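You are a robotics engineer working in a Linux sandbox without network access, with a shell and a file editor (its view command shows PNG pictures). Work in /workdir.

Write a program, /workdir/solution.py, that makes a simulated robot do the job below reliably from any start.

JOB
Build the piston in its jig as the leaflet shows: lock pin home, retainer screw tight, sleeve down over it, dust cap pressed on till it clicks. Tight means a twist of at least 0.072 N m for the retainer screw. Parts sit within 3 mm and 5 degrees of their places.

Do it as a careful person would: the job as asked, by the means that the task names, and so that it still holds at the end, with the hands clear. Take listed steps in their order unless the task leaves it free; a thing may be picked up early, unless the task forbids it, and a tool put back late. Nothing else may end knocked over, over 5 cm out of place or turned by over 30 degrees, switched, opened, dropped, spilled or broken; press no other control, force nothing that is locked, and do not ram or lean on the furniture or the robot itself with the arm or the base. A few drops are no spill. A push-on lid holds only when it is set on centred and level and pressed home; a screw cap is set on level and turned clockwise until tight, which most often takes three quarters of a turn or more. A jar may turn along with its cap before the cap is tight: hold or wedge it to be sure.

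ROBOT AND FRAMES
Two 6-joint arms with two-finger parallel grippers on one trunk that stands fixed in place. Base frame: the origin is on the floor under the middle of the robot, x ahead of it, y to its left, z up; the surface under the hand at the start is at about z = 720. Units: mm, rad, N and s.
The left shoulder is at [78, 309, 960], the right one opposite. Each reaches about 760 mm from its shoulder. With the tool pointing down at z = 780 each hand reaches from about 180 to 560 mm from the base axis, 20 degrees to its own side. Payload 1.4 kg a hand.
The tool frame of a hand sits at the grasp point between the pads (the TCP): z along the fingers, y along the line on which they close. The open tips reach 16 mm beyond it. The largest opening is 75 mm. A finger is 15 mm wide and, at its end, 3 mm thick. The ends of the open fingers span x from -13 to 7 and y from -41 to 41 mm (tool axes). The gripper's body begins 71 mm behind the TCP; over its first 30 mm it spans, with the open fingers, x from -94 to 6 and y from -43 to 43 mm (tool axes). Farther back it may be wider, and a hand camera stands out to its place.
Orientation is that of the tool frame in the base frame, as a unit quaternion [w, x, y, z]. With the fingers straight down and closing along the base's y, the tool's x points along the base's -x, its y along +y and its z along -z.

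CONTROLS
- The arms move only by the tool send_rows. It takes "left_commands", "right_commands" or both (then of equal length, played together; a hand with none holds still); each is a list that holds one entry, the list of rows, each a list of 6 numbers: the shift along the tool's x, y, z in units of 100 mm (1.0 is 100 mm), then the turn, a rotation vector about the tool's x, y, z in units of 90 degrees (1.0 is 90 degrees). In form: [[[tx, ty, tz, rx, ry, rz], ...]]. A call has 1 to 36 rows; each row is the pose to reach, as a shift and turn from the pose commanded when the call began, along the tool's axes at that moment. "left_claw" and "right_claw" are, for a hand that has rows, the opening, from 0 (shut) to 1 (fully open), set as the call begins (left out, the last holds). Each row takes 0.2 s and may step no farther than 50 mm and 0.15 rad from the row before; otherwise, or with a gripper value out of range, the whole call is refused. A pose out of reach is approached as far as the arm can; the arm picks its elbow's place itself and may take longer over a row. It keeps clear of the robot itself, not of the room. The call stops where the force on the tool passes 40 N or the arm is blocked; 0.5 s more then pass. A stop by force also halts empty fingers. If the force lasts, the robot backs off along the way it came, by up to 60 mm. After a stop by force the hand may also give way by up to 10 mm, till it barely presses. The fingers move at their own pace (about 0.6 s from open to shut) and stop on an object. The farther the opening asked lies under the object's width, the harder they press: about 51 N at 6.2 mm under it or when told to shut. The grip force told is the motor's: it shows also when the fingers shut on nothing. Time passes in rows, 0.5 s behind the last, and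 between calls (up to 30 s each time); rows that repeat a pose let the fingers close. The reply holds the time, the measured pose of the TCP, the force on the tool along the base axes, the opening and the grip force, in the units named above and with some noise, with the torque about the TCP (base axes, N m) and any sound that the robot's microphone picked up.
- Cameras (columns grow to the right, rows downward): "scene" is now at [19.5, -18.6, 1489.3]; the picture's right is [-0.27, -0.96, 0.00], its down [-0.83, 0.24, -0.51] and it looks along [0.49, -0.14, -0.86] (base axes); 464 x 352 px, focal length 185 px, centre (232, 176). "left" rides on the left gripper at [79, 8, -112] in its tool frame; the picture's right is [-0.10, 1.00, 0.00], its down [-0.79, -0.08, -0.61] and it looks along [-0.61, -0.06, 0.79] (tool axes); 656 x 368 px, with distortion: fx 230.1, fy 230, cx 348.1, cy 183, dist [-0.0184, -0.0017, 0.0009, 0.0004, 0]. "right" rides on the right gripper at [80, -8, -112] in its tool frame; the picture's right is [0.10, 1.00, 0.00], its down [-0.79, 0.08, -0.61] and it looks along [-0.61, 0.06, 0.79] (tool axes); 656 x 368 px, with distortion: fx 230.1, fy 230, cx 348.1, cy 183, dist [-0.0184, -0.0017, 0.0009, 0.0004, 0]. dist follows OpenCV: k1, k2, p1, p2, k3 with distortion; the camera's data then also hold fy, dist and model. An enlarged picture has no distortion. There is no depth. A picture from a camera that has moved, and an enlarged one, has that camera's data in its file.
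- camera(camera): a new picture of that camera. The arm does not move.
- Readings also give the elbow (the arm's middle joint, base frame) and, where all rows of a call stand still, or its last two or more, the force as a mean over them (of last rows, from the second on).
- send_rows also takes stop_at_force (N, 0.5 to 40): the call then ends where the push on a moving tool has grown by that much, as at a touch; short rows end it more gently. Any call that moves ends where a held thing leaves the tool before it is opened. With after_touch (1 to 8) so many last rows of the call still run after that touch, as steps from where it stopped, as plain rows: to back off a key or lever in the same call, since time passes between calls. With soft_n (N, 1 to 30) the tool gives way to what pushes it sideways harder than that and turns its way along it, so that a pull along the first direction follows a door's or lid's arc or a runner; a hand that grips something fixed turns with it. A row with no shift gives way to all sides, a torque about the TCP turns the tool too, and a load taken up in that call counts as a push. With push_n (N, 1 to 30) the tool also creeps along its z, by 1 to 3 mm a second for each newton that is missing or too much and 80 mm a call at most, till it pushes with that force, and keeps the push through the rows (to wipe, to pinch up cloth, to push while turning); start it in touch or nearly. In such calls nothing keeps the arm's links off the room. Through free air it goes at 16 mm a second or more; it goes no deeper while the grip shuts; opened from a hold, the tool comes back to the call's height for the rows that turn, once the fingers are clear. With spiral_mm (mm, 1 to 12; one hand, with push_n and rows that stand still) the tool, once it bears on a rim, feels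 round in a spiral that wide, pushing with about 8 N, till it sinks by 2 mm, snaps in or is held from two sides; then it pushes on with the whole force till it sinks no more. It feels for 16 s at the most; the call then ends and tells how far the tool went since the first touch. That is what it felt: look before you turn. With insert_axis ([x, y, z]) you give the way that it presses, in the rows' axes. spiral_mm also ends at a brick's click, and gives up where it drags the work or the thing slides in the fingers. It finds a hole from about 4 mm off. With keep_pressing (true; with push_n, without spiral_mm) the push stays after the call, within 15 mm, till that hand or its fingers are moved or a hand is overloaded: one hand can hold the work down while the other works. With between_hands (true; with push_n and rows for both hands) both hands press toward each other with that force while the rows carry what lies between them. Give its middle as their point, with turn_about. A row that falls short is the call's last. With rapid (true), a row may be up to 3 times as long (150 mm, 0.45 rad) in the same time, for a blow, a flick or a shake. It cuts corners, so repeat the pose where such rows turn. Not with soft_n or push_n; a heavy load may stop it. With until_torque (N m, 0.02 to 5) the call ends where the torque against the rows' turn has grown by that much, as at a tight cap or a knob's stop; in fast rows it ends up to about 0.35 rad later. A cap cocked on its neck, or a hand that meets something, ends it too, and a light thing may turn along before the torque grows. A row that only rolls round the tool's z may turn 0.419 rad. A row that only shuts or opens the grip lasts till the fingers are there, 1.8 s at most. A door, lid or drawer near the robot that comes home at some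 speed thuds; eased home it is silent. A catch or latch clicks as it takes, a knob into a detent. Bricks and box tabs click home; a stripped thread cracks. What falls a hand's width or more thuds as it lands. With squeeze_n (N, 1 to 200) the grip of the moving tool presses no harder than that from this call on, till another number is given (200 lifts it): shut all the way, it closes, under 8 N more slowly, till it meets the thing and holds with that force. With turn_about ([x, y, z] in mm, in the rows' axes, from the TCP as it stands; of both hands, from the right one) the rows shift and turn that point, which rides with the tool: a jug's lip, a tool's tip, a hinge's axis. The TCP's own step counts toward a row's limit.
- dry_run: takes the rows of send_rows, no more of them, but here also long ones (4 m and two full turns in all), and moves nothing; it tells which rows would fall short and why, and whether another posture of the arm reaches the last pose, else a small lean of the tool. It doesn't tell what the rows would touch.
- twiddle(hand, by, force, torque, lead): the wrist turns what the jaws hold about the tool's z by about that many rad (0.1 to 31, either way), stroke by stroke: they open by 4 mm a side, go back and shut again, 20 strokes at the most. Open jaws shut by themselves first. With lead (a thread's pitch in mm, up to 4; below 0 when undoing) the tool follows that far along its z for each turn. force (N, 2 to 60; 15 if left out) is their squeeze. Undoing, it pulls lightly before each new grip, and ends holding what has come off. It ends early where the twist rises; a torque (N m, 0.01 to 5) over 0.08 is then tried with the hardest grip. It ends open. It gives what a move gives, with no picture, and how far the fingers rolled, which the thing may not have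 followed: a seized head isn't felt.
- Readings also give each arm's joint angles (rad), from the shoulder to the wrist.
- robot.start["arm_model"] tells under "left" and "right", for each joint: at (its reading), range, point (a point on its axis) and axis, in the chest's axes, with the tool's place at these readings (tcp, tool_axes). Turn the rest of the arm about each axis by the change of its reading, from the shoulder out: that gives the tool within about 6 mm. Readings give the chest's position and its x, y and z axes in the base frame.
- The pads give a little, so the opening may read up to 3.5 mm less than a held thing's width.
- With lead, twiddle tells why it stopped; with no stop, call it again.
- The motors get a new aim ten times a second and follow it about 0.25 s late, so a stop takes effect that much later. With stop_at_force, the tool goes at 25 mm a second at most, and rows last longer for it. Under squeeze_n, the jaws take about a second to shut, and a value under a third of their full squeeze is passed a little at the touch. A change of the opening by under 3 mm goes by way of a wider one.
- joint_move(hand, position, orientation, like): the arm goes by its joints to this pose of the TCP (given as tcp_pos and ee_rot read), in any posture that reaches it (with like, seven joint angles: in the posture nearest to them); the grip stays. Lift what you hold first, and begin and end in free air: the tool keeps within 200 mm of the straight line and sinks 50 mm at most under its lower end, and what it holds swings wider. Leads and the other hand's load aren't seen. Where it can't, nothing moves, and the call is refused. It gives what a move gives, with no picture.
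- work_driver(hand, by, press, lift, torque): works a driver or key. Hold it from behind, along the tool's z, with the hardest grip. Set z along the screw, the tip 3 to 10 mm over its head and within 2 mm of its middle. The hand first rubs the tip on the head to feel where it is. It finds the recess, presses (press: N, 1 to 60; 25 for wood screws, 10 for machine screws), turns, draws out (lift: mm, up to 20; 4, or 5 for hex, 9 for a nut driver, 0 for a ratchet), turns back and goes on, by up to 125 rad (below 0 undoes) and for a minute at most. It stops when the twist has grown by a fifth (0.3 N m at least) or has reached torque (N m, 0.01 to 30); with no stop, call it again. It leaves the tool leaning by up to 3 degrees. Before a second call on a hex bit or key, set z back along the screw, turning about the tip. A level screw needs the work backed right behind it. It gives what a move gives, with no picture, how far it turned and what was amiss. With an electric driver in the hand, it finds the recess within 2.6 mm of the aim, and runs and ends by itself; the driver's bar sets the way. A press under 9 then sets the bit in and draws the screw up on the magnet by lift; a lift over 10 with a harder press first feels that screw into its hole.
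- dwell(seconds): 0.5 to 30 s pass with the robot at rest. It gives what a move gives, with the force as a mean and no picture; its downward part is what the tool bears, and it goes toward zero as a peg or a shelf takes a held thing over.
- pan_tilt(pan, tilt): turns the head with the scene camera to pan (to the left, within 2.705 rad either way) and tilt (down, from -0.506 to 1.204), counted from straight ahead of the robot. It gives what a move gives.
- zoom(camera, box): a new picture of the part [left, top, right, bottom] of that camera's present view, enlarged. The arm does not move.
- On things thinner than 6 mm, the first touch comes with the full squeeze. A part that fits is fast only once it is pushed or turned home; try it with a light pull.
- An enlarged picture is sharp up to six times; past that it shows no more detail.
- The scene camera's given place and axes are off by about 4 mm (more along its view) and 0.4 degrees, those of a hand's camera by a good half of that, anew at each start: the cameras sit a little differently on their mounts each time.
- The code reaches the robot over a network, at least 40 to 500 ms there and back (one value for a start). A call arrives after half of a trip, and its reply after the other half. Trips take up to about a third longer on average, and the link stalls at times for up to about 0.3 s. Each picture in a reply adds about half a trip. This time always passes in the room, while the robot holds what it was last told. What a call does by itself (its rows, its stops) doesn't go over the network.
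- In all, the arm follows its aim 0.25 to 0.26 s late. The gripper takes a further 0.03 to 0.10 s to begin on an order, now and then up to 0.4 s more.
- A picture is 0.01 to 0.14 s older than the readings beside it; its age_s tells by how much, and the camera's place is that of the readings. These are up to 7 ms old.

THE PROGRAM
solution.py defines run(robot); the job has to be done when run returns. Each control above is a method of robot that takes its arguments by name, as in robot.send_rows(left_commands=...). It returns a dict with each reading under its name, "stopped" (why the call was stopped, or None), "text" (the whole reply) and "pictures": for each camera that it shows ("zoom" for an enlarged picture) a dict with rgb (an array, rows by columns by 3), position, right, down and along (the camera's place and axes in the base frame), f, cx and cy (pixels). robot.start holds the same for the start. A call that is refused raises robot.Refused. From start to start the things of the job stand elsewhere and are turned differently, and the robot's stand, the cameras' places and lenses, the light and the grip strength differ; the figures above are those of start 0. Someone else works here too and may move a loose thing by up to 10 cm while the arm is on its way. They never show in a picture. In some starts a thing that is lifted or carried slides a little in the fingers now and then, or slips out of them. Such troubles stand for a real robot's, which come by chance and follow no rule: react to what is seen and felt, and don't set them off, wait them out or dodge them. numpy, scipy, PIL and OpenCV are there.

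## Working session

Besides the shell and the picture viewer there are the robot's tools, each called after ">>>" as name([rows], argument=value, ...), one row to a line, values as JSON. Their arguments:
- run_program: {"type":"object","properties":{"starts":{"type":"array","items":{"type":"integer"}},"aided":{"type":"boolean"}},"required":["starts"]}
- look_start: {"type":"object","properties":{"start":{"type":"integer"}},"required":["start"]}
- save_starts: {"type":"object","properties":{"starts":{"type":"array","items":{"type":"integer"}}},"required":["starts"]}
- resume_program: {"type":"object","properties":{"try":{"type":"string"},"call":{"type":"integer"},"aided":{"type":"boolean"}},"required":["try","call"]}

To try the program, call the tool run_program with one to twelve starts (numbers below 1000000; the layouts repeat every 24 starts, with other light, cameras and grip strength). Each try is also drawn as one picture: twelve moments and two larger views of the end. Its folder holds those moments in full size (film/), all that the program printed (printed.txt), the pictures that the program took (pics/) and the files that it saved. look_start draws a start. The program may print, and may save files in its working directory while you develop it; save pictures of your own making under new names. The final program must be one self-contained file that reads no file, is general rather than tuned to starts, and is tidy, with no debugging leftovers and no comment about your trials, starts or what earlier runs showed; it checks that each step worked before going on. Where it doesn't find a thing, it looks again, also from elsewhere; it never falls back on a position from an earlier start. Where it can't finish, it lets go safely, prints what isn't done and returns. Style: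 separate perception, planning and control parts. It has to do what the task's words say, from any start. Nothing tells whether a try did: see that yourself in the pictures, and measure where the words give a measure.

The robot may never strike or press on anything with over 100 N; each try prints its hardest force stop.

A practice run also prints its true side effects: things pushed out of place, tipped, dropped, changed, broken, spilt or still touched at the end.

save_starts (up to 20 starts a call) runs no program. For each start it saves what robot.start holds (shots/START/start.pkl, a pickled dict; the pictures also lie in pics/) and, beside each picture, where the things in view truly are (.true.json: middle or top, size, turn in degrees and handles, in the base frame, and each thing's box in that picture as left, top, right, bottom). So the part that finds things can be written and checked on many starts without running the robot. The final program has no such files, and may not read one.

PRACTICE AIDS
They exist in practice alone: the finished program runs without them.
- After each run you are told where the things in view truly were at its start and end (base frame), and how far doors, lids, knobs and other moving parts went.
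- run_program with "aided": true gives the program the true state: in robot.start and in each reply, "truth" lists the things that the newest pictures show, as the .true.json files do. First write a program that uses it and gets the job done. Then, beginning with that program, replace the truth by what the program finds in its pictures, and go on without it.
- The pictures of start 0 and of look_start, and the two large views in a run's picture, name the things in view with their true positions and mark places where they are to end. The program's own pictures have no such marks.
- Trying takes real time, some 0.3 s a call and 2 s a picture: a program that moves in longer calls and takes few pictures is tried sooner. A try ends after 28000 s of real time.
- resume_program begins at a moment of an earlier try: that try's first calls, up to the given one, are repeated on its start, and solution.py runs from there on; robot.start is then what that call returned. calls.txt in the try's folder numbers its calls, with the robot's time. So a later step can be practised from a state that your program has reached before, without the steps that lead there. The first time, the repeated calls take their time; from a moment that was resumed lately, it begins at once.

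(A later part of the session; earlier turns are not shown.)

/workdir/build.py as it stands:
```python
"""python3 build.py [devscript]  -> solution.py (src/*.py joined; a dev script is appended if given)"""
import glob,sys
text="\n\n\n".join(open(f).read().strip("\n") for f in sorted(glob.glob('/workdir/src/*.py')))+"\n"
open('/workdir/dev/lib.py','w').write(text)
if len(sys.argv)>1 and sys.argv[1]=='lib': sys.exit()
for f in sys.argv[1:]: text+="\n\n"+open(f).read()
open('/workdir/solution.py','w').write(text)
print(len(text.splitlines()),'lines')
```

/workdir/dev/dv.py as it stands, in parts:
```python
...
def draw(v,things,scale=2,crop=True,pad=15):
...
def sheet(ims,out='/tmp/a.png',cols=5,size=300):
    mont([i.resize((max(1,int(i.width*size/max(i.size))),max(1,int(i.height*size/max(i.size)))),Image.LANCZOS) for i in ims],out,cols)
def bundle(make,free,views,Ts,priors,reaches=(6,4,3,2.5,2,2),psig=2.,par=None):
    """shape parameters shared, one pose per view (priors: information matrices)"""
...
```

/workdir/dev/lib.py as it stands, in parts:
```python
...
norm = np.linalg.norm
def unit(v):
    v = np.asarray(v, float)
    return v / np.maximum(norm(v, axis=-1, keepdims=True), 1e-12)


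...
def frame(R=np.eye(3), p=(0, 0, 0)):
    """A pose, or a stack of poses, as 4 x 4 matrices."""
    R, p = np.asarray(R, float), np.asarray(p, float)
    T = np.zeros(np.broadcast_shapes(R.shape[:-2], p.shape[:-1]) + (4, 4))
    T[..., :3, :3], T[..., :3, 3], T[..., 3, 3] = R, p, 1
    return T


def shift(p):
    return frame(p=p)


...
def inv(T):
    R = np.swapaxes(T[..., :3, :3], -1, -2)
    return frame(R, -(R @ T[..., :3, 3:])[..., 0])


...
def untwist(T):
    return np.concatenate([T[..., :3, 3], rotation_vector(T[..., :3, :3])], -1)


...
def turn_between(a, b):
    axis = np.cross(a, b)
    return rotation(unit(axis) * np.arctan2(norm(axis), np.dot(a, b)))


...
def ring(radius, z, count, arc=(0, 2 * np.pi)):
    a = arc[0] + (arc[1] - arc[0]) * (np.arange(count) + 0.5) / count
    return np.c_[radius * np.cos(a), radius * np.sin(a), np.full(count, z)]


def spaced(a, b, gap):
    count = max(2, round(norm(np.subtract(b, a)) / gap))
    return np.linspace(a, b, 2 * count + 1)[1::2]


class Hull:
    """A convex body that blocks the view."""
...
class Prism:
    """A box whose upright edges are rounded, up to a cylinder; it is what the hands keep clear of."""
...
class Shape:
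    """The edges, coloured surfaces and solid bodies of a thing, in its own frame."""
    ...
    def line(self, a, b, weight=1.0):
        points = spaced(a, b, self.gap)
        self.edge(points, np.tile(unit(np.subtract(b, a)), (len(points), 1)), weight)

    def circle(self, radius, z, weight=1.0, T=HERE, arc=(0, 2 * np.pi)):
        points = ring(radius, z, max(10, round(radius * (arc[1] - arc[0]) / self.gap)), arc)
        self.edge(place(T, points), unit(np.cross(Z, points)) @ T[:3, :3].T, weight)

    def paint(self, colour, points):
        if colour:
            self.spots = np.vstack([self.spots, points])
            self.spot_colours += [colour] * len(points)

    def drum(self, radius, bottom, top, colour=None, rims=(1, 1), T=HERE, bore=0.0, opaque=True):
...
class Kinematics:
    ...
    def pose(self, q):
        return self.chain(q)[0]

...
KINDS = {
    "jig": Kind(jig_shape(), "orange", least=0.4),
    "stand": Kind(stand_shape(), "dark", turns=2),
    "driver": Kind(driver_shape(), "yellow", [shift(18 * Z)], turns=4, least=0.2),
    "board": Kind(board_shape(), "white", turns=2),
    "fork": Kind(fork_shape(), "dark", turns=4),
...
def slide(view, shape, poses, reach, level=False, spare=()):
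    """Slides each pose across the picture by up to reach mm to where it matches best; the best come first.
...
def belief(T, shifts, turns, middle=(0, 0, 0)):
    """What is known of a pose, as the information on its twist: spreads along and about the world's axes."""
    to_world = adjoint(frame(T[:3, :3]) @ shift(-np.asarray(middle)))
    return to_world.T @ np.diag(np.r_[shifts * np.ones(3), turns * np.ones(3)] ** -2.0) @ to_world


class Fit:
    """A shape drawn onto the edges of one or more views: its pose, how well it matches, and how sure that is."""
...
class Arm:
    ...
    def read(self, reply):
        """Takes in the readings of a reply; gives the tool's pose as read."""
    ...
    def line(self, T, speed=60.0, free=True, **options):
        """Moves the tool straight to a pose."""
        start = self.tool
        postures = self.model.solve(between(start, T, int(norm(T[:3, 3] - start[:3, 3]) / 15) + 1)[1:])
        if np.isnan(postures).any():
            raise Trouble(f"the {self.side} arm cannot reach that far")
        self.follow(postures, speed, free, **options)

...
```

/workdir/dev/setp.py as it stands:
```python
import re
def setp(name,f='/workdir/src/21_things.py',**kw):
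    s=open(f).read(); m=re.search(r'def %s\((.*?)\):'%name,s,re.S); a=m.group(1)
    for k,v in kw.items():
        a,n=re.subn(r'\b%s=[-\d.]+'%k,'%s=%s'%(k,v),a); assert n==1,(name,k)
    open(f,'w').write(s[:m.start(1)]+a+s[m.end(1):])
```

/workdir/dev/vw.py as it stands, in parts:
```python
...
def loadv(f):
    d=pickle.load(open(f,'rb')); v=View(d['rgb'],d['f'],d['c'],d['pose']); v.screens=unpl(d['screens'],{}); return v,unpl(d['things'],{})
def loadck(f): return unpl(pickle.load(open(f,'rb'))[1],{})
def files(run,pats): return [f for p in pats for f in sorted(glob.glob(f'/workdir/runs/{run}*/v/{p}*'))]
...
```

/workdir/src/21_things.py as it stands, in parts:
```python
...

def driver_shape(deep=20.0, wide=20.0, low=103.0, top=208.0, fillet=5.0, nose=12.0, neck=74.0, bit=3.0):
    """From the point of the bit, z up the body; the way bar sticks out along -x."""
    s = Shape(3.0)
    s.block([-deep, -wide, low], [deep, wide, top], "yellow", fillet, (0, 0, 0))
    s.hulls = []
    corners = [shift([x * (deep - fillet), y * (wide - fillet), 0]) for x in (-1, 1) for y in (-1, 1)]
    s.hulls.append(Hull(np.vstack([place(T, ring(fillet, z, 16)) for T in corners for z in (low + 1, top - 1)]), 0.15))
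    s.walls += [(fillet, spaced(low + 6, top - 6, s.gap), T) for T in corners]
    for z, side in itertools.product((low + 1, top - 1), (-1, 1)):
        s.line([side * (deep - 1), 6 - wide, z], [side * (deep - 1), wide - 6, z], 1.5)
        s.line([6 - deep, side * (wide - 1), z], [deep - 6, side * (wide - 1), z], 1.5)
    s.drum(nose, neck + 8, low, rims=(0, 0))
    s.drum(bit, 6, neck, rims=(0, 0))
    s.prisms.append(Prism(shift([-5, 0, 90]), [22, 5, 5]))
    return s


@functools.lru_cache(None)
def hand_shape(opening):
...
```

View /tmp/a.png

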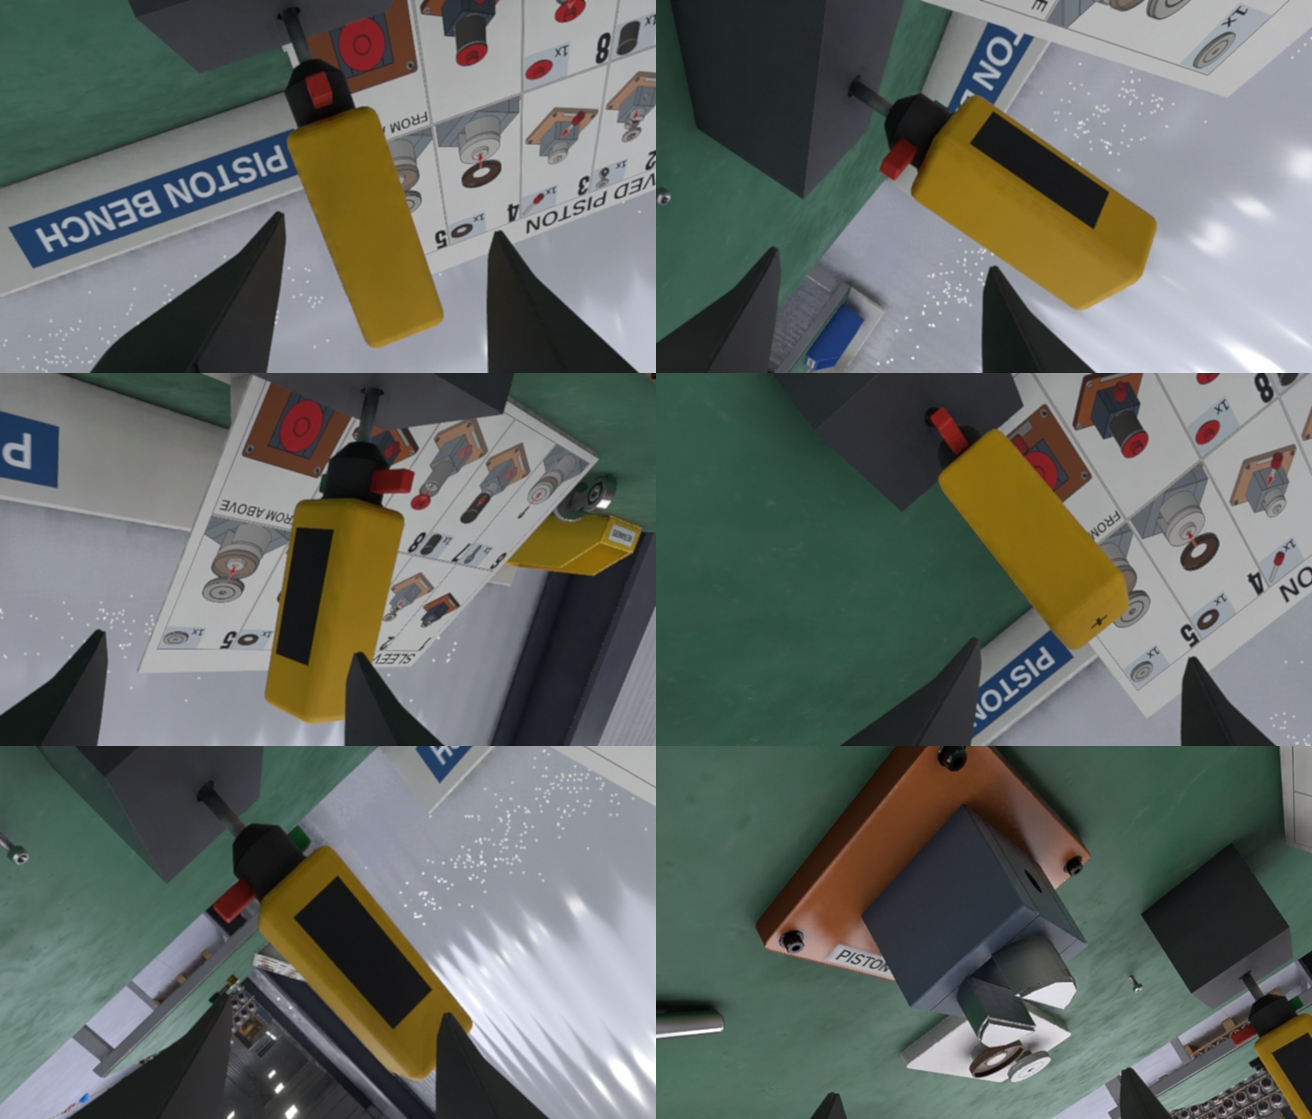

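```bash
cd /workdir; python3 - <<'E'
p='src/21_things.py'; s=open(p).read()
a=s.index("def driver_shape"); b=s.index("@functools.lru_cache")
s=s[:a]+'''def driver_shape(deep=19.8, wide=20.65, low=103.0, top=208.2, fillet=5.0, panel=11.0, panel_low=118.0, panel_top=187.0,
                 nose=13.0, chin=82.0, neck=74.0, collar=7.5, bit=3.2, taper=6.0):
    """From the point of the bit, z up the body; the way bar sticks out along -x."""
    s = Shape(2.5)
    inner = np.array(list(itertools.product((fillet - deep, deep - fillet), (fillet - wide, wide - fillet),
                                            (low + fillet, top - fillet))))
    ball = unit(list(itertools.product((0, 0.45, 1), repeat=3))[1:]) * fillet
    s.hulls.append(Hull(np.vstack([c + ball * np.sign(c - inner.mean(0)) for c in inner]), 0.1))
    for a, b in itertools.combinations(inner, 2):
        if np.count_nonzero(a - b) == 1:
            s.walls.append((fillet, spaced(0, norm(b - a), s.gap), frame(turn_between(Z, unit(b - a)), a)))
    s.prisms += [Prism(shift((low + top) / 2 * Z), [deep, wide, (top - low) / 2], fillet),
                 Prism(shift([-5, 0, 90]), [22, 4, 5])]
    s.paint("yellow", [[x * deep, y, z] for x in (-1, 1) for y in (-12, 0, 12) for z in spaced(low, top, 15)])
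    s.paint("yellow", [[x, y * wide, z] for x in (-15, 15) for y in (-1, 1) for z in spaced(low, top, 15)])
    s.skin = np.array([[x * deep, y * wide, z] for x in (-1, 1) for y in (-1, 1) for z in np.linspace(low, top, 6)])
    for y in (-wide, wide):
        corners = [[-panel, y, panel_low], [panel, y, panel_low], [panel, y, panel_top], [-panel, y, panel_top]]
        for a, b in zip(corners, np.roll(corners, 1, 0)):
            s.line(a, b, 1.5)
    s.drum(nose, chin, low, rims=(0.3, 0))
    s.hulls.append(Hull(np.vstack([ring(nose, chin, 16), ring(collar, neck, 16)])))
    s.circle(collar, neck, 0.5)
    s.drum(bit, taper, neck, rims=(0, 0))
    s.skin = np.vstack([s.skin, [0, 0, 0]])
    return s


'''+s[b:]
open(p,'w').write(s)
E
python3 build.py lib; cd dev; cat > t8.py <<'E'
from vw import *
c=loadck('/workdir/runs/019_start4/ck_woken.pkl'); J=c.bench.poses['jig']; D=J@shift([80,-250,18])
print(c.bench.poses['driver'],D)
V=[]
for f in files('019',['023','024','025','026','027']):
    v,_=loadv(f); v.screens=[(s,T) for s,T in v.screens if s is not KINDS['driver'].shape]; V.append(v)
sh=driver_shape(); Ts=[]
for v in V:
    T=slide(v,sh,D[None],10)[0]; f=Fit([v],sh,T,belief(D,2,.008,[0,0,130]),anchor=D); Ts.append(f.pose); print(f.edges,untwist(inv(D)@f.pose@shift([0,0,130])))
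P=[belief(D,1.5,.006,[0,0,130])]*5
par,Ts=bundle(driver_shape,['deep','wide','low','top','fillet','panel','panel_low','panel_top','nose','chin','neck','collar','bit'],V,Ts,P,psig=4,reaches=(8,8,6,6,4,3,2.5,2,2))
for T in Ts: print(untwist(inv(D)@T@shift([0,0,130]))*np.repeat([1,57.3],3))
sh=driver_shape(**par); sheet([draw(v,[(sh,T)],3) for v,T in zip(V,Ts)],cols=3,size=430)
E
python3 t8.py
```

```text
[[   0.83    0.55   -0.    610.65]
 [  -0.55    0.83   -0.   -360.26]
 [   0.      0.01    1.    737.86]
 [   0.      0.      0.      1.  ]] [[   1.      0.      0.    609.49]
 [  -0.      1.      0.   -350.03]
 [   0.      0.      1.    738.  ]
 [   0.      0.      0.      1.  ]]
0.6624417886279286 [  0.01  -0.71 127.97  -0.01  -0.     0.  ]
0.38307132735319716 [ -1.78   1.36 128.34  -0.     0.     0.  ]
0.41622624205226216 [ -1.01  -1.37 127.44  -0.    -0.01  -0.  ]
0.6256232935916858 [ -2.95   0.45 131.92  -0.     0.     0.  ]
0.31548747082175627 [ -1.09  -0.18 126.69  -0.     0.    -0.  ]
driver_shape deep=21.21, wide=20.91, low=102.06, top=210.57, fillet=7.82, panel=12.57, panel_low=116.90, panel_top=187.33, nose=14.05, chin=82.00, neck=73.03, collar=7.57, bit=3.22 
  sd [0.32 0.12 0.66 0.74 0.66 0.11 0.66 0.87 0.17 0.87 0.98 1.12 0.15] edges [0.8  0.8  0.78 0.64 0.68]
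[  0.38  -0.69 127.88  -0.5   -0.     0.01]
[ -1.94   1.57 126.96  -0.29   0.11   0.1 ]
[ -1.13  -1.74 128.1   -0.16  -0.31  -0.03]
[ -2.54   0.66 131.9   -0.17   0.09   0.02]
[ -1.54   0.04 127.46  -0.13  -0.05  -0.15]
```

View /tmp/a.png

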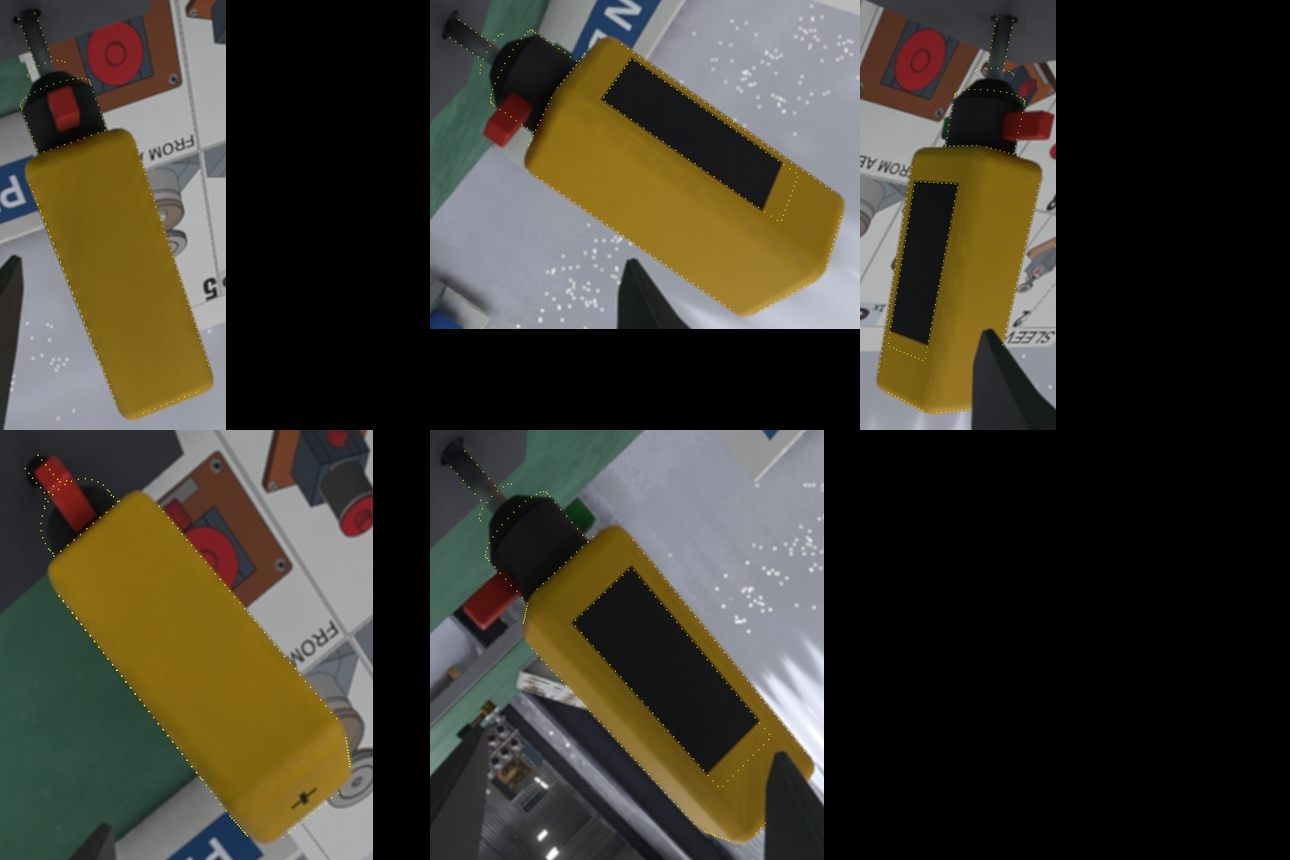

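```bash
cd /workdir/dev; cat setp.py; python3 setp.py driver_shape "deep=21.0, wide=20.9, low=100.0, top=208.0, fillet=7.0, panel=12.5, panel_low=114.5, panel_top=179.0, nose=14.0, chin=83.0, neck=74.5" ; cd ..; python3 build.py lib; cd dev; sed -i "s/'low','top',/'low',/" t8.py; python3 t8.py | tail -8
```

```text
import re
def setp(name,f='/workdir/src/21_things.py',**kw):
    s=open(f).read(); m=re.search(r'def %s\((.*?)\):'%name,s,re.S); a=m.group(1)
    for k,v in kw.items():
        a,n=re.subn(r'\b%s=[-\d.]+'%k,'%s=%s'%(k,v),a); assert n==1,(name,k)
    open(f,'w').write(s[:m.start(1)]+a+s[m.end(1):])
0.31548747082175627 [ -1.09  -0.18 126.69  -0.     0.    -0.  ]
driver_shape deep=20.34, wide=20.87, low=101.15, fillet=6.35, panel=12.54, panel_low=115.71, panel_top=185.93, nose=14.01, chin=81.05, neck=72.11, collar=7.73, bit=3.20 
  sd [0.31 0.11 0.46 0.68 0.1  0.4  0.63 0.17 0.78 0.95 1.24 0.15] edges [0.81 0.75 0.73 0.7  0.66]
[  0.56  -0.7  128.74  -0.49   0.02   0.02]
[ -2.46   1.98 128.2   -0.33   0.05   0.04]
[ -1.62  -2.2  129.35  -0.14  -0.33  -0.  ]
[ -2.33   0.6  132.62  -0.19   0.09   0.  ]
[ -1.66   0.8  128.68  -0.15   0.04  -0.  ]
```

View /tmp/a.png

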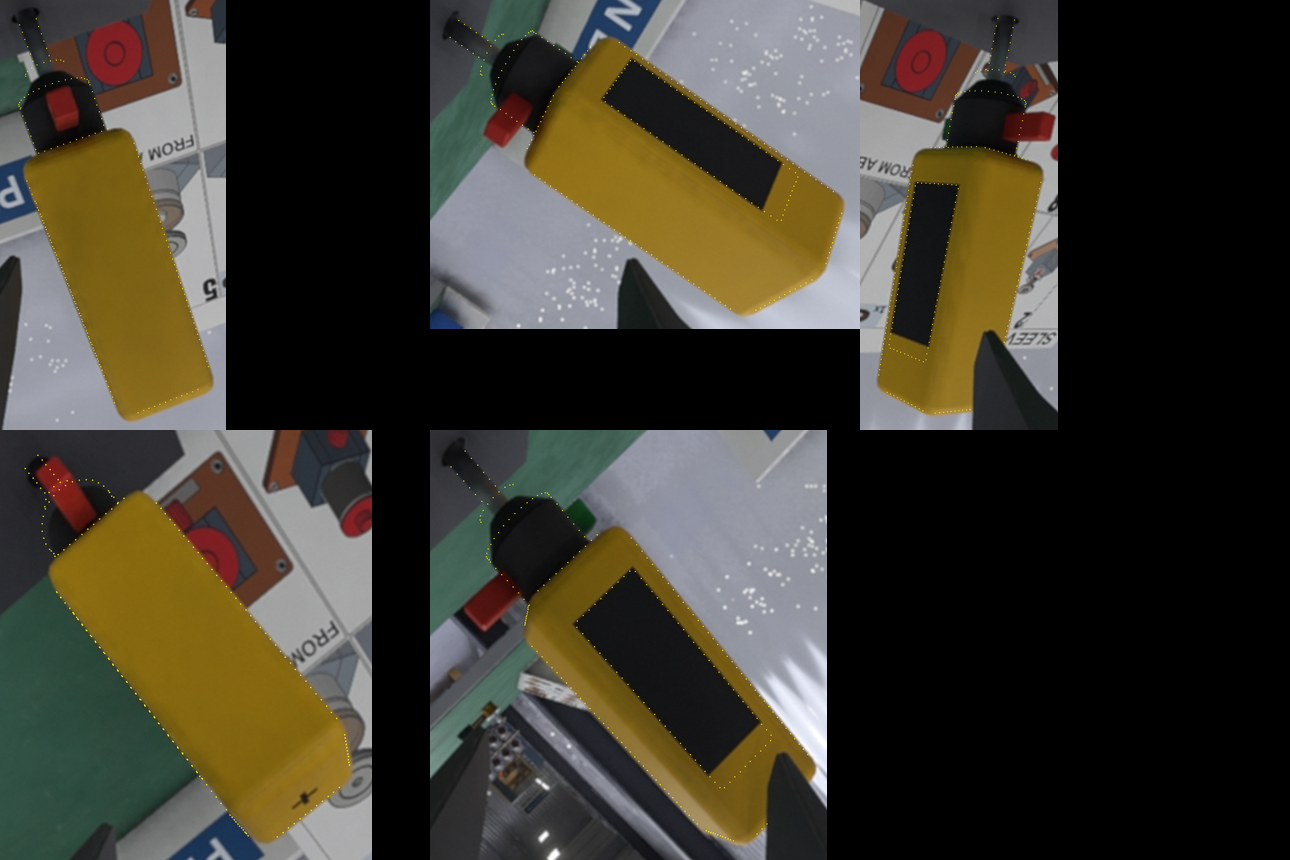

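```bash
cd /workdir/dev; cat >> setp.py <<'E'
if __name__=='__main__':
    import sys
    setp(sys.argv[1],**dict(kv.strip().split('=') for kv in sys.argv[2].split(',')))
E
python3 setp.py driver_shape "deep=21.0, wide=21.0, low=100.0, top=208.0, fillet=7.0, panel=12.6, panel_low=114.5, panel_top=179.0, nose=14.0, chin=83.0, neck=74.5" ; cd ..; python3 build.py lib; cd dev; sed -i "s/'deep','wide','low',/'low',/" t8.py; python3 t8.py | tail -7
```

```text
driver_shape low=99.48, fillet=7.37, panel=12.63, panel_low=114.27, panel_top=177.63, nose=14.12, chin=82.13, neck=74.03, collar=6.81, bit=3.21 
  sd [0.32 0.27 0.1  0.32 0.27 0.16 0.45 0.53 0.66 0.13] edges [0.82 0.88 0.86 0.7  0.78]
[  1.49  -0.62 130.26  -0.48   0.05   0.  ]
[ -1.4    1.1  129.56  -0.35   0.     0.01]
[ -0.64  -1.16 130.7   -0.17  -0.28   0.21]
[ -0.34   0.7  132.41  -0.23  -0.01  -0.02]
[ -1.46  -0.27 130.05  -0.1   -0.07  -0.28]
```

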